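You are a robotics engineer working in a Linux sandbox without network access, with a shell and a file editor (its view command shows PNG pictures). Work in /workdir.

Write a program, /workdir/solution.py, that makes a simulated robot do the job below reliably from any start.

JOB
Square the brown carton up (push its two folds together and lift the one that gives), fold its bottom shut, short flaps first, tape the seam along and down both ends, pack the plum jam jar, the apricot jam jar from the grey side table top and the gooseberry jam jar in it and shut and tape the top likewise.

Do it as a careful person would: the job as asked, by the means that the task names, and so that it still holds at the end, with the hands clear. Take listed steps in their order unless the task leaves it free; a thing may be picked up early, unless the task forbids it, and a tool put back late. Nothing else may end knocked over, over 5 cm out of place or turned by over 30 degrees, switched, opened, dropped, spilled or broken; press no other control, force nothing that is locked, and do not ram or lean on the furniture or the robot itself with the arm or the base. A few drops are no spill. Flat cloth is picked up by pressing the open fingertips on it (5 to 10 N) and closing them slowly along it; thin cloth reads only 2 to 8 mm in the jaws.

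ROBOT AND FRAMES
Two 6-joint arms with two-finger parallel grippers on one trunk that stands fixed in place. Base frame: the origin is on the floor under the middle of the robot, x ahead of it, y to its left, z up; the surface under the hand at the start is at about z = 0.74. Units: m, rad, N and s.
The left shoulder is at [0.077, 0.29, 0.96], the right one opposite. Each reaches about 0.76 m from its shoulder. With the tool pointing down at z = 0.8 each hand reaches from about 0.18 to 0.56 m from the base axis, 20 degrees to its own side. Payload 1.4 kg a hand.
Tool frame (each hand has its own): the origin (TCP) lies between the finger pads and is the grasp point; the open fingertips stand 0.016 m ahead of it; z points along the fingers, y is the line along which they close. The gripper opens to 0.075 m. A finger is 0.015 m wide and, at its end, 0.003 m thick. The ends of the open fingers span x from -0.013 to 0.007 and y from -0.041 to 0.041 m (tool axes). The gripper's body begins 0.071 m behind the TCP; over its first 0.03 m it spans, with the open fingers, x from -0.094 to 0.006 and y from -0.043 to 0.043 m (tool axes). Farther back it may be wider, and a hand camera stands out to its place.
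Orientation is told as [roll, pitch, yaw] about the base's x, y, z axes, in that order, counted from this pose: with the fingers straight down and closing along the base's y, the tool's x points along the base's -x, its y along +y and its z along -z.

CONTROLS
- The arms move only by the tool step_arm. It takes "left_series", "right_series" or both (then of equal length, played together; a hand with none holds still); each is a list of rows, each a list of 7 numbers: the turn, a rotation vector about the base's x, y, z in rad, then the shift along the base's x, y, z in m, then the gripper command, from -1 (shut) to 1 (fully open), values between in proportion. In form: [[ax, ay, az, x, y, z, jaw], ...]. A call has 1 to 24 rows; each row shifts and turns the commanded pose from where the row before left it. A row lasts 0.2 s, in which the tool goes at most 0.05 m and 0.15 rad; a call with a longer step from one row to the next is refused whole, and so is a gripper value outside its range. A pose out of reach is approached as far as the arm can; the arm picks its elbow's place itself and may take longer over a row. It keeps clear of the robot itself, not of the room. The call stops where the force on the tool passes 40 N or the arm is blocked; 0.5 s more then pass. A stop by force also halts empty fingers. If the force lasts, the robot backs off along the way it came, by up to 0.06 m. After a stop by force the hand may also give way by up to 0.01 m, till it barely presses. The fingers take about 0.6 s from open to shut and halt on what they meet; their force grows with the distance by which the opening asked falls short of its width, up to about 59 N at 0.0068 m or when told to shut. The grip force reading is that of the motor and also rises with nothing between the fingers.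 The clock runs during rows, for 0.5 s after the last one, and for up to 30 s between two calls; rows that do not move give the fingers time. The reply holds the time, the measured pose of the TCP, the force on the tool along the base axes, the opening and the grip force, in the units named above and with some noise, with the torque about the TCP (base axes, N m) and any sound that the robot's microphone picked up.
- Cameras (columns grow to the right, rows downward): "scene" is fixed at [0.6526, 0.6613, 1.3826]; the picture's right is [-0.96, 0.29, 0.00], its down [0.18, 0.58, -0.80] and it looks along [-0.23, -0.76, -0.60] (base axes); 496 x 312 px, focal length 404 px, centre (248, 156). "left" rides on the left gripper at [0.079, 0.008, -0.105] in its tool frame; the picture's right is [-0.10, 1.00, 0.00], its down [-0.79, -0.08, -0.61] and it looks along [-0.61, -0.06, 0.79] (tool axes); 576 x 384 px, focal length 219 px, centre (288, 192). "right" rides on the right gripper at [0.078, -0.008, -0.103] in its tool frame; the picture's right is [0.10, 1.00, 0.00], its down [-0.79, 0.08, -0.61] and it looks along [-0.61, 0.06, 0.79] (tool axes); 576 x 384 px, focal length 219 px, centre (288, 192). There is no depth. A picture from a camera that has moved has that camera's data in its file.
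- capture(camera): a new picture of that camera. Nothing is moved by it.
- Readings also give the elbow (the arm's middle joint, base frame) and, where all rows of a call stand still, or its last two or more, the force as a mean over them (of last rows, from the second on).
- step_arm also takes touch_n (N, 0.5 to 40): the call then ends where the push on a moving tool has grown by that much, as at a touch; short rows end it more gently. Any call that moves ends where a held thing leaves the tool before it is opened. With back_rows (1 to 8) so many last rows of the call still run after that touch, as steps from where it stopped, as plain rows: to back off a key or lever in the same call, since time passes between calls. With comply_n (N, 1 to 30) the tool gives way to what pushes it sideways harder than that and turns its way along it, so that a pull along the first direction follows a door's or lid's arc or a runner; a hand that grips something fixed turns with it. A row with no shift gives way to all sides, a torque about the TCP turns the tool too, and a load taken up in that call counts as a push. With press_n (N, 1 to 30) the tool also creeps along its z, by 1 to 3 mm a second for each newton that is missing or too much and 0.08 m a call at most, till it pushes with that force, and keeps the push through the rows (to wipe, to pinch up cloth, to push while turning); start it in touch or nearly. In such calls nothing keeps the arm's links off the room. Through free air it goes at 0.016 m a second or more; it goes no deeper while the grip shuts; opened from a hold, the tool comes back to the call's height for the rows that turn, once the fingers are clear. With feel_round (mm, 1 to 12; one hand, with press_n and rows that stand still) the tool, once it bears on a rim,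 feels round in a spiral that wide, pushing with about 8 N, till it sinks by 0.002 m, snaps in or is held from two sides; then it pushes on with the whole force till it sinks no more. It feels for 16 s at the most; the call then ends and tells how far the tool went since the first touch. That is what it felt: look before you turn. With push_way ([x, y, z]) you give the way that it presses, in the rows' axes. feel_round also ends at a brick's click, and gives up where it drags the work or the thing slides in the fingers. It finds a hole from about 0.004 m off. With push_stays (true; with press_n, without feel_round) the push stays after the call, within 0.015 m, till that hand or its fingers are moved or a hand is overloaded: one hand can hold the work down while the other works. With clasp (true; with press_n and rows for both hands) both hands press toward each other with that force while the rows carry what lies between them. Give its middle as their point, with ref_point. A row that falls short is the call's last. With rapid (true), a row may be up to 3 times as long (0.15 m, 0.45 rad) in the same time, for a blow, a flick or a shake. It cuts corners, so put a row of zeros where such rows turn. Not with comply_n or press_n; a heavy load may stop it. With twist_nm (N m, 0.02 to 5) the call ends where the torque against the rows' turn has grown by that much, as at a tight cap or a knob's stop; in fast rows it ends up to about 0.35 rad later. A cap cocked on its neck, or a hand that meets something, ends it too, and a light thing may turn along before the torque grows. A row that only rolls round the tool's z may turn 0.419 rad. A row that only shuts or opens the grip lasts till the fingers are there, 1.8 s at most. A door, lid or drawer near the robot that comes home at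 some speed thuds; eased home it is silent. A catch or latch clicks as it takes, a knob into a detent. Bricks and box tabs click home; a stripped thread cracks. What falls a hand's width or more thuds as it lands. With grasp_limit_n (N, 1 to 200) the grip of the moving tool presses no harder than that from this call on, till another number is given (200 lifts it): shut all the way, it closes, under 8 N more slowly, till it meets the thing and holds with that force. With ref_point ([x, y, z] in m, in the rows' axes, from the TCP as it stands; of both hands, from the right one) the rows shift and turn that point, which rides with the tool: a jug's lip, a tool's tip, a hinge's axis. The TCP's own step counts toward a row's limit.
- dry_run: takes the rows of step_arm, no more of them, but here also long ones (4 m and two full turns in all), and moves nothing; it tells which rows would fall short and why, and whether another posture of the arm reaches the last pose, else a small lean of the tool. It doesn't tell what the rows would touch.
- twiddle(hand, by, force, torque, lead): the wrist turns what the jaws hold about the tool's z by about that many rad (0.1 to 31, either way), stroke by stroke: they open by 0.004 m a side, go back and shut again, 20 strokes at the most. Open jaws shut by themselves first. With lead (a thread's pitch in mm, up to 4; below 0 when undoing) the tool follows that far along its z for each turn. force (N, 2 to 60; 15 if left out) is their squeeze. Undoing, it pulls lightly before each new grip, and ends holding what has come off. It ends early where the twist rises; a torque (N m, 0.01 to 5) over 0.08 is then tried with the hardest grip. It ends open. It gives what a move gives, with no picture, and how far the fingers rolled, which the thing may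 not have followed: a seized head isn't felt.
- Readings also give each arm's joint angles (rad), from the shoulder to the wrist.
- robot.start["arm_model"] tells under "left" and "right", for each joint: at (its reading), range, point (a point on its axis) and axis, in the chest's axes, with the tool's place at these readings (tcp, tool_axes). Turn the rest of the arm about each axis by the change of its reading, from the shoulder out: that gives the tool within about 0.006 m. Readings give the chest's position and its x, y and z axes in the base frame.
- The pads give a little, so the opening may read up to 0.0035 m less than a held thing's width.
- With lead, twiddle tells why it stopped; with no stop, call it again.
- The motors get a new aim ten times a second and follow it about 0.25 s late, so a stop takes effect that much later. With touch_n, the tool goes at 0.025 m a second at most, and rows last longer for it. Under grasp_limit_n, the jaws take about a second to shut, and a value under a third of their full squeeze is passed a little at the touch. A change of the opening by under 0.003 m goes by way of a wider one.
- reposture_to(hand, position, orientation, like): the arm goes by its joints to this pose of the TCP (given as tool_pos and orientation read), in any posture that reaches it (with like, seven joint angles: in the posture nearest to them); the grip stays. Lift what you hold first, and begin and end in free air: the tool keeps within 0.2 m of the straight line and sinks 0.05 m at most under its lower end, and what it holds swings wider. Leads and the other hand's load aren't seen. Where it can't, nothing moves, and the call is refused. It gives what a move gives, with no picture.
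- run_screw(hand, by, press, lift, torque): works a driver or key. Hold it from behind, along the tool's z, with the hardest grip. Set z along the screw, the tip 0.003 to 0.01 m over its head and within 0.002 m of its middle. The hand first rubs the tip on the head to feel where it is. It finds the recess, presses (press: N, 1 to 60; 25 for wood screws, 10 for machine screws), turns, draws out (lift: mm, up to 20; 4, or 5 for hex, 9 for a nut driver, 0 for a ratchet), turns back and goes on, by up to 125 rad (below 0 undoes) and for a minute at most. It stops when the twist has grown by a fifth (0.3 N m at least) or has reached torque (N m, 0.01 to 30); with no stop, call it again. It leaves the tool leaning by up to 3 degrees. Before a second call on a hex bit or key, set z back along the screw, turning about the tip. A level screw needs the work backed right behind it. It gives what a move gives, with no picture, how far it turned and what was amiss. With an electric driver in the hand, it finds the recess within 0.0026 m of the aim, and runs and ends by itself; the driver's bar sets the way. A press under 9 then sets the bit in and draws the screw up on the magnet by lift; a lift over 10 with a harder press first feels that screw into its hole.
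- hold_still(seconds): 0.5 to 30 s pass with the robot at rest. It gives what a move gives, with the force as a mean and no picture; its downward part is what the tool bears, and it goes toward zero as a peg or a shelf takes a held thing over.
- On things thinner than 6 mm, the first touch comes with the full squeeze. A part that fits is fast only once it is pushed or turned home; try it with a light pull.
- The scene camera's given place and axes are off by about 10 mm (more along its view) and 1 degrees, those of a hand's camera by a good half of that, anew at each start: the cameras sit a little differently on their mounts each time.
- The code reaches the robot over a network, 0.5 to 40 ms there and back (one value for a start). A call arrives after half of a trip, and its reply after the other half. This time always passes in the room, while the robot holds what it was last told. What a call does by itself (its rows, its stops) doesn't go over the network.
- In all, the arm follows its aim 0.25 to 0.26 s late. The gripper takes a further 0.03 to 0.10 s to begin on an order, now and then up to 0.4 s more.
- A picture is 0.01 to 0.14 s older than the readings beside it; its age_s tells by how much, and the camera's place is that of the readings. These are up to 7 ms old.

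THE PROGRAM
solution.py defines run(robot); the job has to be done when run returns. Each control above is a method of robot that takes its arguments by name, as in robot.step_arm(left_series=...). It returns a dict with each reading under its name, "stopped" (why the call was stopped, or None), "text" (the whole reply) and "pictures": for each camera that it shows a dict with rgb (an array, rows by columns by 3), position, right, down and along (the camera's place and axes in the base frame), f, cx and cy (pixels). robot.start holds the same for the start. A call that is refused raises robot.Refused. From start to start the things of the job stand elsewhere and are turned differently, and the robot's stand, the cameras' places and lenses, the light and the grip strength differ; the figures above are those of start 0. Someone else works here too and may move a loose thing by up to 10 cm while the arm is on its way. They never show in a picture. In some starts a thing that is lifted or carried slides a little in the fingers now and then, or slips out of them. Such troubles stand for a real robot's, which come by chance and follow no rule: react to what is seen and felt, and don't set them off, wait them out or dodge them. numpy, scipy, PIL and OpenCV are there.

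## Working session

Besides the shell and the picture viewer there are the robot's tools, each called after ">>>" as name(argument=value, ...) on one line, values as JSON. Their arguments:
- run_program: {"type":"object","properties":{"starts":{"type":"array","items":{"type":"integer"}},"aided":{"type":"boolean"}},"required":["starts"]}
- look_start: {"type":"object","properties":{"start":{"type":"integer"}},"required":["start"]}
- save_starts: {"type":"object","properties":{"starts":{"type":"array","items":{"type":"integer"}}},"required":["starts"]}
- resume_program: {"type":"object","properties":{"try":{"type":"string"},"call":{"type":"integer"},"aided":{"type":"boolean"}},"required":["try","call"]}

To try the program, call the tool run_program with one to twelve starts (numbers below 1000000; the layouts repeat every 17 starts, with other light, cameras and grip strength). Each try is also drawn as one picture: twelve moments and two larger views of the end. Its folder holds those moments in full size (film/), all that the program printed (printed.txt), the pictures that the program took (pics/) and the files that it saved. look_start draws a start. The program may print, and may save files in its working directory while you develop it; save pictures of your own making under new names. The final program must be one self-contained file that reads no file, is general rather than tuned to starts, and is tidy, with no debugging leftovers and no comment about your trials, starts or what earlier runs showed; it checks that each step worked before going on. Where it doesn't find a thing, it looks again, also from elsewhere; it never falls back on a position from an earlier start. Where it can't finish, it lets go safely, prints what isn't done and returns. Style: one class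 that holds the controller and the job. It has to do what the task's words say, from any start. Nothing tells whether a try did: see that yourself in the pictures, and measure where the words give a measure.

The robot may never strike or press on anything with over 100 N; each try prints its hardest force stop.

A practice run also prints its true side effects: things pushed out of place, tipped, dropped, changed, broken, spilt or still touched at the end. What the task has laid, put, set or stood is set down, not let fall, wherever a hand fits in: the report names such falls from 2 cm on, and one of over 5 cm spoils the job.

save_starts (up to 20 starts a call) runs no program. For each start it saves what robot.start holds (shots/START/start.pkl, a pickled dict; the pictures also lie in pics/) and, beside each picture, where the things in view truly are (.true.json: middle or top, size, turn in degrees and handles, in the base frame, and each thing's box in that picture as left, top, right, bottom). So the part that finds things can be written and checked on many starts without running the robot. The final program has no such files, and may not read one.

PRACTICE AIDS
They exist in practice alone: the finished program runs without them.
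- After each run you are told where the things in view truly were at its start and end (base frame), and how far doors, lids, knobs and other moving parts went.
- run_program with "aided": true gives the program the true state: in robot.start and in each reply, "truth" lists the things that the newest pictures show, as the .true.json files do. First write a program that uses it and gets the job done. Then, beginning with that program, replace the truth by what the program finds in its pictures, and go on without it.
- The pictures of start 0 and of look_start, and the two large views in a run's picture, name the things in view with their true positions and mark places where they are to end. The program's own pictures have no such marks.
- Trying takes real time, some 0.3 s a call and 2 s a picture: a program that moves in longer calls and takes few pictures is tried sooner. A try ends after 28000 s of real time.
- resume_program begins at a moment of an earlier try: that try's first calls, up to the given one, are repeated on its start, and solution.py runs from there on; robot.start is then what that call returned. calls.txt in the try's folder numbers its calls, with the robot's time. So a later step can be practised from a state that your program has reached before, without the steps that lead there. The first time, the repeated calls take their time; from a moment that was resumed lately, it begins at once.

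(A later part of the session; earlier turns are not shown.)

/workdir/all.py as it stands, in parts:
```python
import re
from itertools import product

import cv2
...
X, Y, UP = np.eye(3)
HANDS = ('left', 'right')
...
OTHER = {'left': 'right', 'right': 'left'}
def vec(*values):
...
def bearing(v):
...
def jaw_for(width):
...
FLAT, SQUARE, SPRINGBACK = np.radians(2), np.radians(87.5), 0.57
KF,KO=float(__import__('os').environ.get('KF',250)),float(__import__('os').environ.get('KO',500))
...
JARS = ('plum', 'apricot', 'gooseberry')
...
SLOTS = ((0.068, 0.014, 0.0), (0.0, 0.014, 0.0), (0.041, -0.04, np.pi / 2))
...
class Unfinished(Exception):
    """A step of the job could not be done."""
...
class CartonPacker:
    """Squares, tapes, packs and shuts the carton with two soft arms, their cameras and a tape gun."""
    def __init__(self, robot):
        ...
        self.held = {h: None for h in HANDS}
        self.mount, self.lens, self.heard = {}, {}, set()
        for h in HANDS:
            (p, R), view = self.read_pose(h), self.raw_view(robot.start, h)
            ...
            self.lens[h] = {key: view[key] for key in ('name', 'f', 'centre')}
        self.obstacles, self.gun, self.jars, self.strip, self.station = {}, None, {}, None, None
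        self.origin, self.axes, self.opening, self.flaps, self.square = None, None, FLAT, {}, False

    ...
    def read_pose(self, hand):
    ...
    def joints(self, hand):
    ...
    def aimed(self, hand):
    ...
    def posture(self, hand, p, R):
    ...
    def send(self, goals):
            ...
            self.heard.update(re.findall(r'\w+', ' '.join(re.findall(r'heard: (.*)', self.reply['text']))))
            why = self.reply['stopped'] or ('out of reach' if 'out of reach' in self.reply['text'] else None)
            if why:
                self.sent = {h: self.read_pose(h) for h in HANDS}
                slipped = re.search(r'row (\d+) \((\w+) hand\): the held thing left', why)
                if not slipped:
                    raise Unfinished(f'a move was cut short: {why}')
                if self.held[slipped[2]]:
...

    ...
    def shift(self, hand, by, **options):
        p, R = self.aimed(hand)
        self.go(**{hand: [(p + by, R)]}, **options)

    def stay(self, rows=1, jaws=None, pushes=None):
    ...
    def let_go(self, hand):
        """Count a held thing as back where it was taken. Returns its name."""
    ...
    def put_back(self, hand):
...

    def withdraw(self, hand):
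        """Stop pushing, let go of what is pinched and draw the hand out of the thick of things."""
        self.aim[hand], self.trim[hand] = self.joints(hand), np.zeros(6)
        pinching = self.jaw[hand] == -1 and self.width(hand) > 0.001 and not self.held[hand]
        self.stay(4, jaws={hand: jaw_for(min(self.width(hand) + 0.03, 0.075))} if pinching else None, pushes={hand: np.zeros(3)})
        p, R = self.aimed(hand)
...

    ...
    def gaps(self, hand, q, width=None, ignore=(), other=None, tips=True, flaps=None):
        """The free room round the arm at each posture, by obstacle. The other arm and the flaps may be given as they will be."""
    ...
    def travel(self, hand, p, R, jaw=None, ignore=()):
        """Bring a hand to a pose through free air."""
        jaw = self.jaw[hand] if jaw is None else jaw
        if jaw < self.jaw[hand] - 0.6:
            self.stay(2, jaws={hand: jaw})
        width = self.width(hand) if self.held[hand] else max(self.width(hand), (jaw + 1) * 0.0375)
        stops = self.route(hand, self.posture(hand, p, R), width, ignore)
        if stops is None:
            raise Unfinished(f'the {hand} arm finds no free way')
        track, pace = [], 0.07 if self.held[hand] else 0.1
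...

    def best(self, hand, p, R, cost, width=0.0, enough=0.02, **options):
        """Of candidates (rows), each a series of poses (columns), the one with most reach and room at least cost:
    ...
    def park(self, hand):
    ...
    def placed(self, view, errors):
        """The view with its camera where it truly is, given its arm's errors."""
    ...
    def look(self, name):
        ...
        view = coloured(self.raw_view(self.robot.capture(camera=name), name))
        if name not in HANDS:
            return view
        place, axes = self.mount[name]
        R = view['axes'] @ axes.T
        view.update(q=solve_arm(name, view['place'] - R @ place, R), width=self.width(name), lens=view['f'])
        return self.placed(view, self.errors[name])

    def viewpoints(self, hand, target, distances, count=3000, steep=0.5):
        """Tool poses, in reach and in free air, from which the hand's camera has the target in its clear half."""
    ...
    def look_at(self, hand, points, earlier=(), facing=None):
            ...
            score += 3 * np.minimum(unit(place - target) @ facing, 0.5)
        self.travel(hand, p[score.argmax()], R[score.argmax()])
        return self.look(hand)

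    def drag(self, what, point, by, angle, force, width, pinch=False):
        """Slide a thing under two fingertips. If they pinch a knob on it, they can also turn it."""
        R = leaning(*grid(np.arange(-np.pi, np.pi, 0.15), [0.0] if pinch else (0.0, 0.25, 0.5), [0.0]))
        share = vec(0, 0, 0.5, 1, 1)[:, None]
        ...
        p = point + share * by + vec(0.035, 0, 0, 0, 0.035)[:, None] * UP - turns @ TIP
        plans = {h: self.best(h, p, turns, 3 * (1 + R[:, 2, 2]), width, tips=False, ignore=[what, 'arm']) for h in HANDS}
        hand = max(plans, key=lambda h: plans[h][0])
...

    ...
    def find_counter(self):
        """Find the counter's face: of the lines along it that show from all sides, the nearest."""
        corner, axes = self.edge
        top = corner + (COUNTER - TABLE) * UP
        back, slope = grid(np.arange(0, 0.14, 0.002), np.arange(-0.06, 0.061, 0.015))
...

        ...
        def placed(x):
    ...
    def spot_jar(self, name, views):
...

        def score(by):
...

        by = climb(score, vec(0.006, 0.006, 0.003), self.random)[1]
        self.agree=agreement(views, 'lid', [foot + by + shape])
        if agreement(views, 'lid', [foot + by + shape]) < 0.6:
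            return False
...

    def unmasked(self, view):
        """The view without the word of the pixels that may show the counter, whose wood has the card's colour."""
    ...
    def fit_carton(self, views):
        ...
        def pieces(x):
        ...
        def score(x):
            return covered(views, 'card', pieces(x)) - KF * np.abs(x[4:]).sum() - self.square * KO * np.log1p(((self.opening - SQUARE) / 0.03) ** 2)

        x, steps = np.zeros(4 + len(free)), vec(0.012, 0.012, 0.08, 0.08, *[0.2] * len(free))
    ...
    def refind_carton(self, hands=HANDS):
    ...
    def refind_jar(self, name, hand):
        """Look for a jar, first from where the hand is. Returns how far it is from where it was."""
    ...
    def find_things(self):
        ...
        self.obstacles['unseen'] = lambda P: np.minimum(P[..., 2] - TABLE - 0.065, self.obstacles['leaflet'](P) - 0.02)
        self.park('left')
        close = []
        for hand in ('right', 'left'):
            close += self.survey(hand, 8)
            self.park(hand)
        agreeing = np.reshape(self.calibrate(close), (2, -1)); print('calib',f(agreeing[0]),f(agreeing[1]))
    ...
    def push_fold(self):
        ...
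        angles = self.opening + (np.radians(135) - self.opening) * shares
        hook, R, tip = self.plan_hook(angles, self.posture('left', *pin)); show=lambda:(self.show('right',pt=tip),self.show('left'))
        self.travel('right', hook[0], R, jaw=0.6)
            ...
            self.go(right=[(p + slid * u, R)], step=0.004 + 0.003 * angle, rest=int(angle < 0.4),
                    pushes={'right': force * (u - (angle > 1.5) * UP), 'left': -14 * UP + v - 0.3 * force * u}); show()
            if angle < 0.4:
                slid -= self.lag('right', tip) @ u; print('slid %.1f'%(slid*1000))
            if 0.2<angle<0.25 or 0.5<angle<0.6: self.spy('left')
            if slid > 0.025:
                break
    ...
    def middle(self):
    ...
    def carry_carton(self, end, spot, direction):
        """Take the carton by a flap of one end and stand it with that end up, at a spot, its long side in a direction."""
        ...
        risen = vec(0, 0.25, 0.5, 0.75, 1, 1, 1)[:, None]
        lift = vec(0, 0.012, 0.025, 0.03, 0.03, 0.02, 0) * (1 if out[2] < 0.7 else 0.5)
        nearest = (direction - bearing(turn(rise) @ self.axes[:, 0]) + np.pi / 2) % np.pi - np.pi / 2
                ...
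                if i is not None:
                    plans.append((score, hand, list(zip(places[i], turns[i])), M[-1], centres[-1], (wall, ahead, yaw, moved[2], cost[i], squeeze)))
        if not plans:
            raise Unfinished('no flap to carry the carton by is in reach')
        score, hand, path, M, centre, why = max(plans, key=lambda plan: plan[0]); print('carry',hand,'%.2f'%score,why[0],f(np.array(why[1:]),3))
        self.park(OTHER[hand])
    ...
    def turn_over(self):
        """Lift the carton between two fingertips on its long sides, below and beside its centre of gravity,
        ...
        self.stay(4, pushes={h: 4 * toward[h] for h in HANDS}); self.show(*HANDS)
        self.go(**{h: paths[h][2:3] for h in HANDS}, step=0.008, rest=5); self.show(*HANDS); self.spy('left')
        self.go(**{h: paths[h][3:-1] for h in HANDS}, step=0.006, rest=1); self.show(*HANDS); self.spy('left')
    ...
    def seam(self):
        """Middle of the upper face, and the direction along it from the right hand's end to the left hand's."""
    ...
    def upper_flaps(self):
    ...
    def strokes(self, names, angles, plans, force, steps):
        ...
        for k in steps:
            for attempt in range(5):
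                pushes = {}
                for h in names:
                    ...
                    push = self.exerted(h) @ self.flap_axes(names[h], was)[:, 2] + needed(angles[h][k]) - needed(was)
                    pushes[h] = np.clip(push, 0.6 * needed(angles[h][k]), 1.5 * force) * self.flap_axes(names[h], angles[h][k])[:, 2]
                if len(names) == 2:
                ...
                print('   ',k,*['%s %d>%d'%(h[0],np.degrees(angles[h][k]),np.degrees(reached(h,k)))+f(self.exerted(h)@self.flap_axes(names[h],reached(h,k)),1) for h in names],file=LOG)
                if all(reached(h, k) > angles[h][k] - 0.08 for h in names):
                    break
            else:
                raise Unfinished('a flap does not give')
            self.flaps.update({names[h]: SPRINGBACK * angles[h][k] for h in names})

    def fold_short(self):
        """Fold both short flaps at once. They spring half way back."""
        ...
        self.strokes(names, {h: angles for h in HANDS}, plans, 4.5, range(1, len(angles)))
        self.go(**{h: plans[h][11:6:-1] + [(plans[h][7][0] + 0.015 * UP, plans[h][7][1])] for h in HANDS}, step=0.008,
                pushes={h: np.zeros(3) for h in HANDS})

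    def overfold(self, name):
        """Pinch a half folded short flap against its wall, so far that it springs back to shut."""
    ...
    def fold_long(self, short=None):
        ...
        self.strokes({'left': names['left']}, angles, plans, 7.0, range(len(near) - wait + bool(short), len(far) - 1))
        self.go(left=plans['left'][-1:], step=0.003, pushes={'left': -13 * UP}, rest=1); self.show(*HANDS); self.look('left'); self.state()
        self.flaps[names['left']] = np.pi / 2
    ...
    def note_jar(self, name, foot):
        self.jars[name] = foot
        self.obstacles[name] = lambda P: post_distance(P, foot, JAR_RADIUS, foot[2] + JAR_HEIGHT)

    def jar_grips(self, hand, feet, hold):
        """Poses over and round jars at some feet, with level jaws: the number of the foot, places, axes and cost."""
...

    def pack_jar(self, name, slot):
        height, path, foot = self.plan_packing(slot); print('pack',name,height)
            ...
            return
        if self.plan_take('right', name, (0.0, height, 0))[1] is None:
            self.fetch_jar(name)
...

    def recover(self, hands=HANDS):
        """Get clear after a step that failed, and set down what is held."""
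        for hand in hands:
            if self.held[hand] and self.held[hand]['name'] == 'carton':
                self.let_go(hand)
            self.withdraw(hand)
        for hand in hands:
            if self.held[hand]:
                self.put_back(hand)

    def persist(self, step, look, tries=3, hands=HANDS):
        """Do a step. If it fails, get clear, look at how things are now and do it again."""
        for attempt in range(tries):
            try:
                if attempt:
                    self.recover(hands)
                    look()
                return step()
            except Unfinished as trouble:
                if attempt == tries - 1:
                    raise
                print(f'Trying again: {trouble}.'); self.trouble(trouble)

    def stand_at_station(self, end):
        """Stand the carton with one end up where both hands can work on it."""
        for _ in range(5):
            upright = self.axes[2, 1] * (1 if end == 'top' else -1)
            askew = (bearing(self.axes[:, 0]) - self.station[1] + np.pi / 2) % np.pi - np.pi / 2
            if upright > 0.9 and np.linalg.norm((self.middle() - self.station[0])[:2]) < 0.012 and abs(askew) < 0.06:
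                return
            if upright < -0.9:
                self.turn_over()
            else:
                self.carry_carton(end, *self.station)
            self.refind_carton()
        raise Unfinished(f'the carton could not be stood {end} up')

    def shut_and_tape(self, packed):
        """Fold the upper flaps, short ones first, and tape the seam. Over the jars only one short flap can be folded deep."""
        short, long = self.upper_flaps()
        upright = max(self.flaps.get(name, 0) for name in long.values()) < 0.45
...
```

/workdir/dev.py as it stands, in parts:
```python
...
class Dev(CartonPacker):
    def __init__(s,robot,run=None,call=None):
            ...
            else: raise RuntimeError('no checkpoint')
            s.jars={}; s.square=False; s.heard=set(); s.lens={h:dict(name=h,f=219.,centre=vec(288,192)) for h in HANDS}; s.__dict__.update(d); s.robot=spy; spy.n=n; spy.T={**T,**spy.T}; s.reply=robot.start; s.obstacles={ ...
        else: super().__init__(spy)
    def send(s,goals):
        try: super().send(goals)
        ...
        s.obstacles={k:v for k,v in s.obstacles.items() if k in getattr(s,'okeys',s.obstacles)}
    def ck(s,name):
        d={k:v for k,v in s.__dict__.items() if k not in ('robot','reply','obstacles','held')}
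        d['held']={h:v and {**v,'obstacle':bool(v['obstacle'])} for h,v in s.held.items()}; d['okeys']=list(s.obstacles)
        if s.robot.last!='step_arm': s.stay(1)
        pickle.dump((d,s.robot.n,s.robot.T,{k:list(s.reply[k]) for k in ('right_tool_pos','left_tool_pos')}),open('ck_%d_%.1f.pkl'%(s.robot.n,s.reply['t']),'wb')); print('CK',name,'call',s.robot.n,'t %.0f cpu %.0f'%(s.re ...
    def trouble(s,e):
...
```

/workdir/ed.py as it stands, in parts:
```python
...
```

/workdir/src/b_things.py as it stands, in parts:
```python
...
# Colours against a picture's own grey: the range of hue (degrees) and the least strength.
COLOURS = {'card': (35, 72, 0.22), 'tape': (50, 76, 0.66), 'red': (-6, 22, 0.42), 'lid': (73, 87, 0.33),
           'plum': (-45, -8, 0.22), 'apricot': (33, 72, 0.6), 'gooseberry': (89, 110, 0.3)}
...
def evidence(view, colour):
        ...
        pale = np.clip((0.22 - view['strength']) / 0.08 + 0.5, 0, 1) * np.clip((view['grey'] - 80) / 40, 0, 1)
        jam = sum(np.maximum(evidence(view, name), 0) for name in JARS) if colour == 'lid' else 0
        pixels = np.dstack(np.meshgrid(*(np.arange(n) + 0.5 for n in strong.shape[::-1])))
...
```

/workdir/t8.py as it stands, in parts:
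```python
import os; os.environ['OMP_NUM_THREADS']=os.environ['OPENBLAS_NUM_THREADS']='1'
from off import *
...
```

```bash
cd /workdir; grep -h -n "out of reach\|STOP\|^!" runs/074_start1/log.txt | head -20; grep -h "out of reach\|STOP" runs/074_start*/log.txt | cut -c1-220 | sed 's/\[[0-9]*\]//' | sort | uniq -c | sort -rn | head -30; grep -n -B12 -A25 "would meet" runs/074_start1/log.txt | head -80 | cut -c1-200
```

```text
45:   [158] left hand out of reach, approached as far as the arm can: row 18 (row 18: the arm would meet the other arm; short by 0.013 m and 0.052 rad)
48:Trying again: a move was cut short: out of reach.
49:!158 a move was cut short: out of reach @travel<take_jar<move_jar
57:   [183] left hand out of reach, approached as far as the arm can: row 11 (row 11: the arm would meet the other arm; short by 0.023 m and 0.087 rad)
60:Trying again: a move was cut short: out of reach.
61:!183 a move was cut short: out of reach @travel<take_jar<move_jar
78:   [235] left hand out of reach, approached as far as the arm can: row 7 (row 7: the arm would meet the other arm; short by 0.023 m and 0.017 rad)
81:Trying again: a move was cut short: out of reach.
82:!235 a move was cut short: out of reach @travel<take_jar<move_jar
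94:!266 the apricot jar is not to be seen @seek<refind_jar<take_jar<move_jar
106:!297 the apricot jar is not to be seen @seek<refind_jar<take_jar<move_jar
118:!327 the apricot jar is not to be seen @seek<refind_jar<take_jar<move_jar
130:!357 the apricot jar is not to be seen @seek<refind_jar<take_jar<move_jar
142:!387 the apricot jar is not to be seen @seek<refind_jar<take_jar<move_jar
152:   [420] left hand out of reach, approached as far as the arm can: row 15 (row 15: the arm would meet the other arm; short by 0.012 m and 0.087 rad)
155:Trying again: a move was cut short: out of reach.
156:!420 a move was cut short: out of reach @travel<take_jar<move_jar
158:   [422] right hand out of reach, approached as far as the arm can: row 1 (row 1: the arm would meet the other arm; short by 0.02 m and 0.087 rad)
161:Trying again: a move was cut short: out of reach.
162:!422 a move was cut short: out of reach @stay<withdraw<recover<clear_jars<place_flat<square_up
      9 Trying again: a move was cut short: out of reach.
      4     right hand out of reach, approached as far as the arm can: row 1 (row 1: the arm would meet the other arm; short by 0.021 m and 0.087 rad)
      2 Trying again: the gun is out of reach.
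      2 !82 the gun is out of reach @drag<ready_gun
      2 !71 the gun is out of reach @drag<ready_gun
      2     right hand out of reach, approached as far as the arm can: row 1 (row 1: the arm would meet the other arm; short by 0.022 m and 0.087 rad)
      1 FAIL Unfinished('the gun is out of reach') work:2013 persist:1961 ready_gun:1590 drag:921 call 93
      1 FAIL Unfinished('a move was cut short: out of reach') work:2019 persist:1961 <lambda>:2019 shut_and_tape:1986 fold_short:1464 straddle:1412 travel:772 play:562 send:36 send:586 call 384
      1 FAIL Unfinished('a move was cut short: out of reach') work:2015 persist:1959 recover:1949 withdraw:659 stay:615 play:562 send:36 send:586 call 432
      1 !430 a move was cut short: out of reach @stay<withdraw<recover
      1 !428 a move was cut short: out of reach @stay<withdraw<recover
      1 !426 a move was cut short: out of reach @stay<withdraw<recover
      1 !424 a move was cut short: out of reach @stay<withdraw<recover
      1 !422 a move was cut short: out of reach @stay<withdraw<recover<clear_jars<place_flat<square_up
      1 !420 a move was cut short: out of reach @travel<take_jar<move_jar
      1 !235 a move was cut short: out of reach @travel<take_jar<move_jar
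      1 !183 a move was cut short: out of reach @travel<take_jar<move_jar
      1 !158 a move was cut short: out of reach @travel<take_jar<move_jar
      1     right hand out of reach, approached as far as the arm can: row 2 (row 2: the arm would meet the other arm; short by 0.014 m and 0.087 rad)
      1     right hand out of reach, approached as far as the arm can: row 1 (row 1: the arm would meet the other arm; short by 0.02 m and 0.087 rad)
      1     left hand out of reach, approached as far as the arm can: row 7 (row 7: the arm would meet the other arm; short by 0.023 m and 0.017 rad)
      1     left hand out of reach, approached as far as the arm can: row 18 (row 18: the arm would meet the other arm; short by 0.013 m and 0.052 rad)
      1     left hand out of reach, approached as far as the arm can: row 15 (row 15: the arm would meet the other arm; short by 0.012 m and 0.087 rad)
      1     left hand out of reach, approached as far as the arm can: row 11 (row 11: the arm would meet the other arm; short by 0.023 m and 0.087 rad)
      1     STOP stopped in row 3 (right hand): the held thing left the tool; the commanded pose is now the measured one
      1     STOP stopped in row 3 (left hand): the held thing left the tool; the commanded pose is now the measured one
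      1     STOP stopped in row 1 (right hand): the arm was blocked (hand on something outside); the commanded pose is now the measured one
33-[121]      jar plum False (1.27,0.42) err(0,-1,2) tilt 0 
34-[124]      jar plum False (1.54,0.42) err(0,-1,2) tilt 0 
35-[125]      jar plum True (1.00,0.37) err(17,19,0) tilt 0 
36-[128]      jar plum True (1.72,0.32) err(4,0,-4) tilt 0 
37-[131] |r tip(188.8,160.5,29.3) e(1.6,0.1,0.6) r0 F(-0.6,-0.3,0.5) w49.5
38-[132] |r tip(170.6,154.5,44.2) e(-2.6,-2.0,-7.2) r1 F(0.7,0.3,0.1) w49.5
39-[139]      jar plum True (1.00,0.42) err(5,3,6) tilt 0 
40-move apricot left (0.9, 0.04, 0) (0.589,-0.072,0.747) (0.551,0.086,0.740) L (-0.33,-0.35,0.00)
41-[144]      jar apricot False (0.98,0.42) err(1,2,7) tilt 0 
42-[150]      jar apricot False (1.49,0.42) err(1,2,7) tilt 0 
43-[153]      jar apricot False (2.00,0.42) err(1,2,7) tilt 0 
44-[157]      jar apricot True (2.00,0.42) err(4,0,1) tilt 0 
45:   [158] left hand out of reach, approached as far as the arm can: row 18 (row 18: the arm would meet the other arm; short by 0.013 m and 0.052 rad)
46-      gaps left {'gooseberry': 39, 'arm': -12} (0.45,1.07,1.06,-0.30,1.39,-0.53)
47-      gaps right {'arm': -12} (0.77,0.49,1.24,0.87,1.97,-1.92)
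48-Trying again: a move was cut short: out of reach.
49-!158 a move was cut short: out of reach @travel<take_jar<move_jar
50-     lw:2 | F (1,0,0) -133.0 0 
51-[165]      jar apricot True (1.00,0.42) err(1,-4,-5) tilt 0 
52-move apricot left (0.9, 0.04, 0) (0.588,-0.078,0.735) (0.551,0.086,0.740) L (-0.33,-0.35,0.00)
53-[170]      jar apricot False (0.50,0.42) err(1,-4,-5) tilt 0 
54-[176]      jar apricot False (1.80,0.42) err(1,-4,-5) tilt 0 
55-[179]      jar apricot False (1.88,0.42) err(1,-4,-5) tilt 0 
56-[182]      jar apricot True (2.00,0.42) err(4,-1,0) tilt 0 
57:   [183] left hand out of reach, approached as far as the arm can: row 11 (row 11: the arm would meet the other arm; short by 0.023 m and 0.087 rad)
58-      gaps left {'arm': -16} (0.44,0.80,1.27,0.08,1.44,-0.20)
59-      gaps right {'arm': -16} (0.64,0.67,0.87,1.14,1.86,-1.63)
60-Trying again: a move was cut short: out of reach.
61-!183 a move was cut short: out of reach @travel<take_jar<move_jar
62-     lw:2 | F (1,0,0) -133.0 0 
63-[190]      jar apricot False (1.00,0.42) err(4,-1,0) tilt 0 
64-[196]      jar apricot False (1.75,0.42) err(4,-1,0) tilt 0 
65-[199]      jar apricot False (1.75,0.42) err(4,-1,0) tilt 0 
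66-[202]      jar apricot False (1.88,0.42) err(4,-1,0) tilt 0 
67-[203]      jar apricot True (1.00,0.42) err(15,12,0) tilt 0 
68-[206]      jar apricot False (1.88,0.42) err(15,12,0) tilt 0 
69-[210]      jar apricot True (2.00,0.42) err(5,1,0) tilt 0 
70-move apricot left (0.9, 0.04, 0) (0.592,-0.073,0.740) (0.551,0.086,0.740) L (-0.33,-0.35,0.00)
71-[215]      jar apricot False (0.72,0.42) err(5,1,0) tilt 0 
72-[221]      jar apricot False (1.74,0.42) err(5,1,0) tilt 0 
73-[224]      jar apricot False (1.75,0.42) err(5,1,0) tilt 0 
74-[227]      jar apricot False (1.38,0.42) err(5,1,0) tilt 0 
75-[228]      jar apricot True (1.00,0.42) err(15,15,1) tilt 0 
76-[231]      jar apricot False (1.38,0.42) err(15,15,1) tilt 0 
77-[234]      jar apricot True (1.88,0.42) err(4,1,-1) tilt 0 
78:   [235] left hand out of reach, approached as far as the arm can: row 7 (row 7: the arm would meet the other arm; short by 0.023 m and 0.017 rad)
79-      gaps left {'arm': -5} (0.55,0.88,1.19,0.21,1.54,0.00)
80-      gaps right {'arm': -5} (0.56,0.29,1.61,0.62,1.70,-1.90)
81-Trying again: a move was cut short: out of reach.
82-!235 a move was cut short: out of reach @travel<take_jar<move_jar
83-     lw:2 | F (1,0,0) -133.0 0 
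84-[242]      jar apricot True (1.00,0.42) err(4,-6,-1) tilt 0 
85-move apricot left (0.9, 0.04, 0) (0.591,-0.080,0.739) (0.551,0.086,0.740) L (-0.33,-0.35,0.00)
86-[247]      jar apricot False (0.62,0.30) err(4,-6,-1) tilt 0 
87-[253]      jar apricot False (1.50,0.42) err(4,-6,-1) tilt 0 
88-[256]      jar apricot False (1.70,0.42) err(4,-6,-1) tilt 0 
89-[259]      jar apricot False (1.95,0.42) err(4,-6,-1) tilt 0 
90-[260]      jar apricot True (1.00,0.42) err(14,12,0) tilt 0 
91-[263]      jar apricot False (2.00,0.42) err(14,12,0) tilt 0 
92-[266]      jar apricot False (2.00,0.42) err(14,12,0) tilt 0 
93-Trying again: the apricot jar is not to be seen.
94-!266 the apricot jar is not to be seen @seek<refind_jar<take_jar<move_jar
95-     lw:2 | F (1,0,0) -133.0 0 
96-[273]      jar apricot True (1.00,0.42) err(6,0,0) tilt 0 
97-move apricot left (0.9, 0.04, 0) (0.593,-0.075,0.740) (0.551,0.086,0.740) L (-0.33,-0.35,0.00)
98-[278]      jar apricot False (0.64,0.42) err(6,0,0) tilt 0 
99-[284]      jar apricot False (1.75,0.42) err(6,0,0) tilt 0 
100-[287]      jar apricot False (1.88,0.42) err(6,0,0) tilt 0 
101-[290]      jar apricot False (2.00,0.42) err(6,0,0) tilt 0 
102-[291]      jar apricot False (0.00,0.00) err(6,0,0) tilt 0 
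103-[294]      jar apricot False (2.00,0.42) err(6,0,0) tilt 0 
--
140-[387]      jar apricot False (2.00,0.42) err(15,11,-1) tilt 0 
141-Trying again: the apricot jar is not to be seen.
142-!387 the apricot jar is not to be seen @seek<refind_jar<take_jar<move_jar
143-     lw:2 | F (1,0,0) -133.0 0 
144-[394]      jar apricot False (1.00,0.42) err(15,11,-1) tilt 0 
145-[400]      jar apricot False (2.00,0.42) err(15,11,-1) tilt 0 
146-[403]      jar apricot True (2.00,0.42) err(7,-1,-1) tilt 0 
147-move apricot left (0.9, 0.04, 0) (0.594,-0.075,0.739) (0.551,0.086,0.740) L (-0.33,-0.35,0.00)
```

```bash
cd /workdir; cp solution.py bak/solution_dev.py; cat > solution.py <<'E'
import numpy as np
def run(robot):
    def go(rows,h='right'):
        r=robot.step_arm(**{h+'_series':rows}); print(np.round(r[h+'_tool_pos'],3),np.round(r[h+'_orientation'],2),r['stopped'],[l[:230] for l in r['text'].split('\n') if 'reach' in l])
    go([[0,0,0,0,0,0,1]])
    go([[0,0,0,0,0.03,0,1]]*9)
    go([[0,0,0,0,0,0,1]])
    go([[0,0,0,0,-0.03,0,1]]*3)
    go([[0,0,0,0,-0.03,0,1]]*6)
    go([[0,0,0,0.04,0,0,1]]*10)
    go([[0,0,0,0,0,0,1]])
    go([[0,0,0,-0.04,0,0,1]]*10)
E
```

```text
(no output)
```

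>>> run_program(starts=[0], aided=true)

```text
start 0: the program ran to its end; ended at 10 s after 8 calls; force stops 0; side effects: none; picture: runs/075_start0/film.png
truly, at the start (base frame, m): brown carton middle [0.425, -0.12, 0.742], turned -135.0 degrees; plum jam jar middle [0.693, 0.174, 0.771], turned -81.0 degrees; brown carton inside top [0.395, -0.09, 0.813], turned -135.0 degrees; apricot jam jar middle [0.568, 0.063, 0.771], turned 64.0 degrees; gooseberry jam jar middle [0.657, -0.061, 0.771], turned 150.0 degrees; brown carton back bottom flap middle [0.267, -0.159, 0.751], turned to 0.0 degrees (shut 90.0, open 0.0); brown carton back wall middle [0.326, -0.218, 0.751], turned to 178.0 degrees (shut 90.0, open 0.0); brown carton front bottom flap middle [0.366, -0.06, 0.742], turned to 0.0 degrees (shut 90.0, open 0.0); brown carton left bottom flap middle [0.39, -0.042, 0.748], turned to 0.0 degrees (shut 90.0, open 0.0); brown carton left wall middle [0.446, -0.099, 0.748], turned to 2.0 degrees (shut 90.0, open 0.0); brown carton back top flap middle [0.385, -0.278, 0.751], turned to 0.0 degrees (shut 90.0, open 0.0); brown carton front top flap middle [0.484, -0.179, 0.742], turned to 0.0 degrees (shut 90.0, open 0.0); brown carton left top flap middle [0.503, -0.155, 0.748], turned to 0.0 degrees (shut 90.0, open 0.0); red tape gun middle [0.247, -0.416, 0.769], turned -40.0 degrees; carton leaflet middle [0.632, -0.392, 0.873], turned -135.0 degrees
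truly, at the end (base frame, m): brown carton middle [0.425, -0.12, 0.742], turned -135.0 degrees; plum jam jar middle [0.693, 0.174, 0.771], turned -81.0 degrees; brown carton inside top [0.395, -0.09, 0.813], turned -135.0 degrees; apricot jam jar middle [0.568, 0.063, 0.771], turned 64.0 degrees; gooseberry jam jar middle [0.657, -0.061, 0.771], turned 150.0 degrees; red tape gun middle [0.247, -0.416, 0.769], turned -40.0 degrees; brown carton right wall middle [0.304, -0.24, 0.744], turned to 2.0 degrees (shut 90.0, open 0.0); brown carton back bottom flap middle [0.267, -0.159, 0.751], turned to 0.0 degrees (shut 90.0, open 0.0); brown carton back wall middle [0.326, -0.218, 0.751], turned to 178.0 degrees (shut 90.0, open 0.0); brown carton left bottom flap middle [0.39, -0.042, 0.748], turned to 0.0 degrees (shut 90.0, open 0.0); brown carton front bottom flap middle [0.366, -0.06, 0.742], turned to 0.0 degrees (shut 90.0, open 0.0); brown carton back top flap middle [0.385, -0.278, 0.751], turned to 0.0 degrees (shut 90.0, open 0.0); brown carton left wall middle [0.446, -0.099, 0.748], turned to 2.0 degrees (shut 90.0, open 0.0); brown carton left top flap middle [0.503, -0.155, 0.748], turned to 0.0 degrees (shut 90.0, open 0.0); brown carton front top flap middle [0.484, -0.179, 0.742], turned to 0.0 degrees (shut 90.0, open 0.0)
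truly, parts that move: brown carton back bottom flap turns from 90 (shut) to 0 (open) degrees: 0 at the start, 0 to 0 on the way, 0 at the end; brown carton back wall turns from 90 (shut) to 0 (open) degrees: 178 at the start, 178 to 178 on the way, 178 at the end; brown carton front bottom flap turns from 90 (shut) to 0 (open) degrees: 0 at the start, 0 to 0 on the way, 0 at the end; brown carton left bottom flap turns from 90 (shut) to 0 (open) degrees: 0 at the start, 0 to 0 on the way, 0 at the end; brown carton left wall turns from 90 (shut) to 0 (open) degrees: 2 at the start, 2 to 2 on the way, 2 at the end; brown carton back top flap turns from 90 (shut) to 0 (open) degrees: 0 at the start, 0 to 0 on the way, 0 at the end; brown carton front top flap turns from 90 (shut) to 0 (open) degrees: 0 at the start, 0 to 0 on the way, 0 at the end; brown carton left top flap turns from 90 (shut) to 0 (open) degrees: 0 at the start, 0 to 0 on the way, 0 at the end
[ 0.308 -0.127  0.989] [0.01 0.   0.  ] None []
[ 0.311 -0.026  0.99 ] [ 0.02 -0.    0.01] None ['right hand out of reach, approached as far as the arm can: row 4 (row 4: the arm would meet the other arm; short by 0.019 m and 0.0 rad)']
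[ 0.311 -0.026  0.99 ] [ 0.02 -0.    0.01] None []
[ 0.305 -0.113  0.988] [0. 0. 0.] None []
[ 0.311 -0.299  0.987] [-0.  0.  0.] None []
[ 0.431 -0.298  0.992] [ 0.   -0.01  0.  ] None ['right hand out of reach, approached as far as the arm can: row 4 (row 4: joint 4 at its end (1 is at the shoulder); short by 0.039 m and 0.0 rad)']
[ 0.431 -0.298  0.991] [ 0.   -0.01  0.  ] None []
[ 0.133 -0.298  0.987] [ 0.   -0.01  0.  ] None ['right hand out of reach, approached as far as the arm can: row 8 (row 8: joint 4 at its end (1 is at the shoulder); short by 0.021 m and 0.0 rad)']
```

```bash
cd /workdir; cp -r src bak/src_0400; cp bak/solution_dev.py solution.py; cat > /tmp/e1.py <<'E'
import sys; sys.path.insert(0,'/workdir')
from ed import *
sub('a','import re\nfrom itertools','import re\nfrom functools import partial\nfrom itertools')
cut('b',"KF,KO=","WALLS =","")
sub('ca',"""            return covered(views, 'card', pieces(x)) - KF * np.abs(x[4:]).sum() - self.square * KO * np.log1p(((self.opening - SQUARE) / 0.03) ** 2)
""","""            seen = covered(views, 'card', pieces(x))
            return seen - 800 * np.abs(x[4:]).sum() - 1000 * self.square * np.log1p(((self.opening - SQUARE) / 0.03) ** 2)
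""")
sub('ca',"        self.agree=agreement(views, 'lid', [foot + by + shape])\n","")
sub('b',"'lid': (73, 87, 0.33)","'lid': (71, 87, 0.28)")
sub('b',"jam = sum(np.maximum(evidence(view, name), 0) for name in JARS) if colour == 'lid' else 0","jam = sum(np.maximum(evidence(view, name), 0) for name in JARS) * (np.abs(view['hue'] - 78) > 11) if colour == 'lid' else 0")
sub('ca',"""        corner, axes = self.edge
        image, place =""","""        if self.edge is None:
            return view
        corner, axes = self.edge
        image, place =""")
sub('c',"""        if name not in HANDS:
            return view
""","""        if name not in HANDS:
            return self.unmasked(view)
""")
sub('c',"        return self.placed(view, self.errors[name])\n\n    def viewpoints","        return self.unmasked(self.placed(view, self.errors[name]))\n\n    def viewpoints")
sub('c',"""        self.mount, self.lens, self.heard = {}, {}, set()
""","""        self.mount, self.lens, self.heard, self.idle = {}, {}, set(), set()
""")
sub('c',"""        self.obstacles, self.gun, self.jars, self.strip, self.station = {}, None, {}, None, None
""","""        self.obstacles, self.jars, self.packed = {}, {}, set()
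        self.gun = self.leaflet = self.edge = self.strip = self.station = None
""")
sub('c',"""            why = self.reply['stopped'] or ('out of reach' if 'out of reach' in self.reply['text'] else None)
            if why:
                self.sent = {h: self.read_pose(h) for h in HANDS}
                slipped""","""            why = self.reply['stopped'] or ('out of reach' if 'out of reach' in self.reply['text'] else None)
            if why:
                self.sent = {h: self.read_pose(h) for h in HANDS}
                if not self.reply['stopped'] and max(np.linalg.norm(goals[h][-1][0] - self.sent[h][0]) for h in HANDS) < 0.012:
                    return
                slipped""")
cut('c',"    def withdraw(self, hand):","        p, R = self.aimed(hand)\n        ways",'''    def withdraw(self, hand):
        """Let go of what is pinched and draw the hand out of the thick of things."""
        if not self.held[hand] and 0.001 < self.width(hand) < 0.056:
            self.stay(4, jaws={hand: jaw_for(min(self.width(hand) + 0.03, 0.075))})
''')
sub('c',"""        jaw = self.jaw[hand] if jaw is None else jaw
        if jaw < self.jaw[hand] - 0.6:
            self.stay(2, jaws={hand: jaw})
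        width = self.width(hand) if self.held[hand] else max(self.width(hand), (jaw + 1) * 0.0375)
        stops = self.route(hand, self.posture(hand, p, R), width, ignore)
        if stops is None:
""","""        jaw, goal = self.jaw[hand] if jaw is None else jaw, self.posture(hand, p, R)
        self.idle.discard(hand)
        if OTHER[hand] in self.idle and self.gaps(hand, goal, 0.075)['arm'] < 0.025:
            self.park(OTHER[hand])
        if jaw < self.jaw[hand] - 0.6:
            self.stay(2, jaws={hand: jaw})
        width = self.width(hand) if self.held[hand] else max(self.width(hand), (jaw + 1) * 0.0375)
        stops = self.route(hand, goal, width, ignore)
        if stops is None and OTHER[hand] in self.idle:
            self.park(OTHER[hand])
            stops = self.route(hand, goal, width, ignore)
        if stops is None:
""")
sub('c','"""Bring a hand to a pose through free air."""','"""Bring a hand to a pose through free air. The other hand makes way if it is idle."""')
sub('c',"""        self.travel(hand, p[score.argmax()], R[score.argmax()])
        return""","""        self.travel(hand, p[score.argmax()], R[score.argmax()])
        self.idle.add(hand)
        return""")
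sub('c',"[0.0] if pinch else (0.0, 0.25, 0.5), [0.0]))","(0.0, 0.25, 0.5), [0.0]))")
sub('c',"self.best(h, p, turns, 3 * (1 + R[:, 2, 2]), width","self.best(h, p, turns, (10 if pinch else 3) * (1 + R[:, 2, 2]), width")
# carry
sub('d',"lift = vec(0, 0.012, 0.025, 0.03, 0.03, 0.02, 0) * (1 if out[2] < 0.7 else 0.5)","lift = vec(0, 0.012, 0.025, 0.03, 0.03, 0.02, 0) * (0 if self.packed else 1 if out[2] < 0.7 else 0.5)")
sub('d',"M[-1], centres[-1], (wall, ahead, yaw, moved[2], cost[i], squeeze)))","M[-1], centres[-1]))")
sub('d',"score, hand, path, M, centre, why = max(plans, key=lambda plan: plan[0]); print('carry',hand,'%.2f'%score,why[0],f(np.array(why[1:]),3))","score, hand, path, M, centre = max(plans, key=lambda plan: plan[0]); print('carry',hand,'%.2f'%score)")
sub('d',"            if 0.2<angle<0.25 or 0.5<angle<0.6: self.spy('left')\n","")
sub('d',"; show=lambda:(self.show('right',pt=tip),self.show('left'))","")
sub('d',"; show()","; self.show('right',pt=tip); self.show('left')")
# flaps
sub('e',"for attempt in range(5):\n                pushes","for attempt in range(6):\n                pushes")
sub('e',"0.6 * needed(angles[h][k]), 1.5 * force)","0.6 * needed(angles[h][k]), 1.5 * force + attempt)")
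sub('e',"""                if all(reached(h, k) > angles[h][k] - 0.08 for h in names):
                    break
            else:
                raise""","""                if all(reached(h, k) > min(angles[h][k] - 0.08, 1.36) for h in names):
                    break
            else:
                self.back_out(angles, {h: plans[h] for h in names}, k)
                raise""")
cut('e',"        self.go(**{h: plans[h][11:6:-1]","    def overfold","        self.back_out({h: angles for h in HANDS}, plans, len(angles) - 2)\n\n")
sub('e',"    def fold_short(self):",'''    def back_out(self, angles, plans, k):
        """Go back from a step of the stroke as far as the flaps spring back, and lift the fingers off them."""
        sprung = max(min(np.searchsorted(angles[h], SPRINGBACK * angles[h][k]) for h in plans) - 1, 0)
        self.go(**{h: plan[sprung:k + 1][::-1] + [(plan[sprung][0] + 0.015 * UP, plan[sprung][1])] for h, plan in plans.items()},
                step=0.008, pushes={h: np.zeros(3) for h in plans})

    def fold_short(self):''')
sub('e',"; self.show(*HANDS); self.look('left'); self.state()","; self.show(*HANDS); self.spy('left')")
# jars
cut('g',"    def pack_jar(self, name, slot):","        if self.plan_take('right', name, (0.0","""    def pack_jar(self, name):
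        height, path, foot = self.plan_packing(SLOTS[len(self.packed)]); print('pack',name,height)
        if np.linalg.norm((self.jars[name] - foot)[:2]) < 0.015:
            self.note_packed(name, foot)
            return
""")
sub('g',"""        self.jars[name] = foot
        del self.obstacles[name]
        self.go(right=path[-2:0:-1], step=0.015)""","""        self.note_packed(name, foot)
        self.go(right=path[-2:0:-1], step=0.015)""")
sub('g',"    def jar_grips(","""    def note_packed(self, name, foot):
        self.jars[name] = foot
        self.packed.add(name)
        del self.obstacles[name]

    def jar_grips(""")
sub('g',"""    def pack_jar(self, name):
""","""    def pack_jar(self, name):
        if name in self.packed:
            return
""")
sub('ca',"""        self.park('left')
        del self.obstacles['unseen']
""","""        self.park('left')
        del self.obstacles['unseen']
        self.note_strip()
        self.plan_station()
""")
cut('k',"    def recover(self",None,'''    def recover(self, hands=HANDS):
        """Get clear after a step that failed, and set down what is held. Both hands stop pushing at once."""
        for hand in hands:
            if self.held[hand] and self.held[hand]['name'] == 'carton':
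                self.let_go(hand)
            self.aim[hand], self.trim[hand] = self.joints(hand), np.zeros(6)
        self.stay(3, pushes={hand: np.zeros(3) for hand in hands})
        for hand in hands:
            self.withdraw(hand)
        self.idle = {hand for hand in hands if not self.held[hand]}
        for hand in hands:
            if self.held[hand]:
                self.put_back(hand)

    def persist(self, step, look, tries=3, hands=HANDS):
        """Do a step. If it fails, get clear, look at how things are now and do it again."""
        for attempt in range(tries):
            try:
                if attempt:
                    self.recover(hands)
                    look()
                return step()
            except Unfinished as trouble:
                if attempt == tries - 1:
                    raise
                print(f'Trying again: {trouble}.'); self.trouble(trouble)

    def stand_at_station(self, end, within=0.012):
        """Stand the carton with one end up where both hands can work on it."""
        for _ in range(5):
            upright = self.axes[2, 1] * (1 if end == 'top' else -1)
            askew = (bearing(self.axes[:, 0]) - self.station[1] + np.pi / 2) % np.pi - np.pi / 2
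            if upright > 0.9 and np.linalg.norm((self.middle() - self.station[0])[:2]) < within and abs(askew) < 5 * within:
                return
            if upright < -0.9:
                self.turn_over()
            else:
                self.carry_carton(end, *self.station)
            self.refind_carton()
        raise Unfinished(f'the carton could not be stood {end} up')

    def shut_and_tape(self, end):
        """Fold the flaps of one end, short ones first, and tape the seam. Over the jars only one short flap can be folded deep."""
        upright = max(self.flaps.get((wall, end), 0) for wall in ('front', 'back')) < 0.45
        if upright:
            self.stand_at_station(end, 0.025)
            self.fold_short()
            self.refind_carton(); self.ck('short')
            for hand in ('right',) if self.packed else ('right', 'left'):
                self.park('left')
                self.overfold(self.upper_flaps()[0][hand])
                self.refind_carton()
        self.persist(self.ready_gun, self.refind_gun); self.ck('overfolded')
        self.fold_long(self.upper_flaps()[0]['left'] if self.packed and upright else None)
        self.refind_carton(('right', 'right')); self.ck('long')
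        self.persist(self.take_gun, self.ready_gun, hands=('right',))
        self.tape_seam()
        self.put_back('right'); self.ck('laid')
        self.check_tape()

    def refind_for_packing(self, name):
        self.refind_carton()
        if name not in self.packed:
            self.refind_jar(name, self.nearer(self.jars[name]))

    def steps(self):
        """The job's steps: what each is called, the step itself, how to look before another try, and how many tries it has."""
        return [('finding the things', self.find_things, lambda: None, 3),
                ('turning the tape gun to hand', self.ready_gun, self.refind_gun, 3),
                ('squaring the carton', self.square_up, self.refind_carton, 6),
                ('standing it bottom up', partial(self.stand_at_station, 'bottom'), self.refind_carton, 4),
                ('shutting and taping the bottom', partial(self.shut_and_tape, 'bottom'), self.refind_carton, 4),
                ('turning the carton over', partial(self.stand_at_station, 'top'), self.refind_carton, 4),
                *[(f'packing the {name} jam jar', partial(self.pack_jar, name), partial(self.refind_for_packing, name), 6)
                  for name in JARS],
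                ('looking at the packed carton', self.refind_carton, lambda: None, 2),
                ('shutting and taping the top', partial(self.shut_and_tape, 'top'), self.refind_carton, 4)]

    def work(self):
        """Do the job. Where it can't be finished, let go safely and tell what is left."""
        steps = self.steps()
        try:
            while steps:
                self.persist(*steps[0][1:]); self.ck(steps[0][0])
                del steps[0]
            print(f'Done: the carton holds {len(self.packed)} jars and is taped at both ends.')
        except (Unfinished, self.robot.Refused) as trouble:
            print(f'Stopped: {trouble}. Not done: {", ".join(step[0] for step in steps)}.'); self.trouble(trouble)
        for finish in [self.recover] * bool(steps) + [partial(self.park, hand) for hand in HANDS]:
            try:
                finish()
            except (Unfinished, self.robot.Refused) as trouble:
                print(f'The hands may not be clear: {trouble}.')


def run(robot):
    CartonPacker(robot).work()
''')
sub('dev.py',"s.jars={}; s.square=False;","s.jars={}; s.square=False; s.packed=set(); s.idle=set();")
sub('dev.py',"    def send(s,goals):","    first=0; upto=None\n    def steps(s): return super().steps()[s.first:s.upto]\n    def send(s,goals):")
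sub('dev.py',"    def ck(s,name):\n","    def ck(s,name):\n        name={'finding':'found','squaring':'squared','standing':'standing','shutting':'taped','looking':'packed'}.get(name.split()[0]) or ('gun' if 'gun' in name else 'flipped' if 'over' in name.split() else name.split()[2] if 'packing' in name else name)\n")
E
python3 /tmp/e1.py; cat > solution.py <<'E'
import os; os.environ['OMP_NUM_THREADS']=os.environ['OPENBLAS_NUM_THREADS']='1'
import sys; sys.path.insert(0,'/workdir')
from dev import *
cv2.setNumThreads(1)
def run(robot):
    QUIET[0]=True
    s=Dev(robot)
    try:
        s.work()
    except Exception as e:
        say('CRASH',repr(e),' '.join('%s:%d'%(x.name,x.lineno) for x in traceback.extract_tb(sys.exc_info()[2])[1:]),'call',s.robot.n)
    for c in ('scene',): s.look(c)
    say(' '.join(getattr(s,'cks',[])),'cpu %.0f'%time.process_time())
E
cp solution.py bak/solution_dev.py; cat t8.py; cat t35.py
```

```text
import os; os.environ['OMP_NUM_THREADS']=os.environ['OPENBLAS_NUM_THREADS']='1'
from off import *
import io,contextlib,traceback
from multiprocessing import Pool
def w(n):
    s=layout(n); b=io.StringIO(); t=time.time(); s.ck=lambda k:print('CK',k)
    with contextlib.redirect_stdout(b):
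        try: s.park('left'); s.park('right'); s.work(); r='done'
        except Exception as e: r='FAIL '+repr(e)+' '+' '.join(x.name for x in traceback.extract_tb(sys.exc_info()[2])[1:])
    open('/tmp/mock%d.txt'%n,'w').write(b.getvalue()); L=b.getvalue().split('\n')
    return '== %d %s cpu %.0f robot %.0f\n'%(n,r,time.time()-t,s.reply['t'])+('\n'.join('   '+l[:220] for l in L if l.startswith(('move','  no','   no','   best','!'))) if V else '')[:700]
V='-v' in sys.argv
if __name__=='__main__':
  with Pool(2) as P:
    for r in P.imap(w,[int(a) for a in sys.argv[1:] if a!='-v'] or range(17)): print(r.rstrip(),flush=True)
from t34 import *
import dev
from multiprocessing import Pool
cv2.setNumThreads(1)
def allcases():
    out=[]
    for run in sorted(glob.glob('runs/074_start*')):
        run=run[5:]; seen=0
        for l in open('runs/%s/log.txt'%run):
            m=re.match(r'\[(\d+)\]\s+jar (\w+) (\w+)',l)
            if m and os.path.exists('runs/%s/view_%04d.pkl'%(run,int(m[1]))):
                d=pickle.load(open('runs/%s/view_%04d.pkl'%(run,int(m[1])),'rb')); d['call']=int(m[1]); d['run']=run[9:]
                if d['view']['name']!='scene' and ('refind_jar' in d['stack']) and m[2]+' jam jar' in d['seen'] and m[2] in d['state']['jars'] and not (run.endswith('t1') and d['call']>200): out.append((d,m[2]))
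    return out
def w(a):
    d,name=a; s=dev_of(d); s.sure=(0,0); v=coloured(d['view']); ok=CartonPacker.spot_jar(s,name,[v]); c=s.cal(d['T'][name+' jam jar']['centre'])
    return d['run'],d['call'],name,ok,(s.jars[name]-c+0.031*UP)*1000,unit(v['place']-c-0.031*UP)[2],np.linalg.norm(v['place']-c),getattr(s,'agree',0),d['stack'][-1]
if __name__=='__main__':
  C=allcases()
  for a in sys.argv[1:]:
    exec(a,dev.__dict__)
    with Pool(2) as Q: R=Q.map(w,C)
    e=np.array([np.hypot(*r[4][:2]) for r in R if r[3]]); P(a,len(R),'found',len(e),'err',np.percentile(e,[50,80,90,100]),'min agree',np.sort([r[7] for r in R])[:6])
  for r in R:
    if not r[3] or np.hypot(*r[4][:2])>7: P(*r[:4],f(r[4]),'%.2f %.2f %.2f'%r[5:8],r[8])
```

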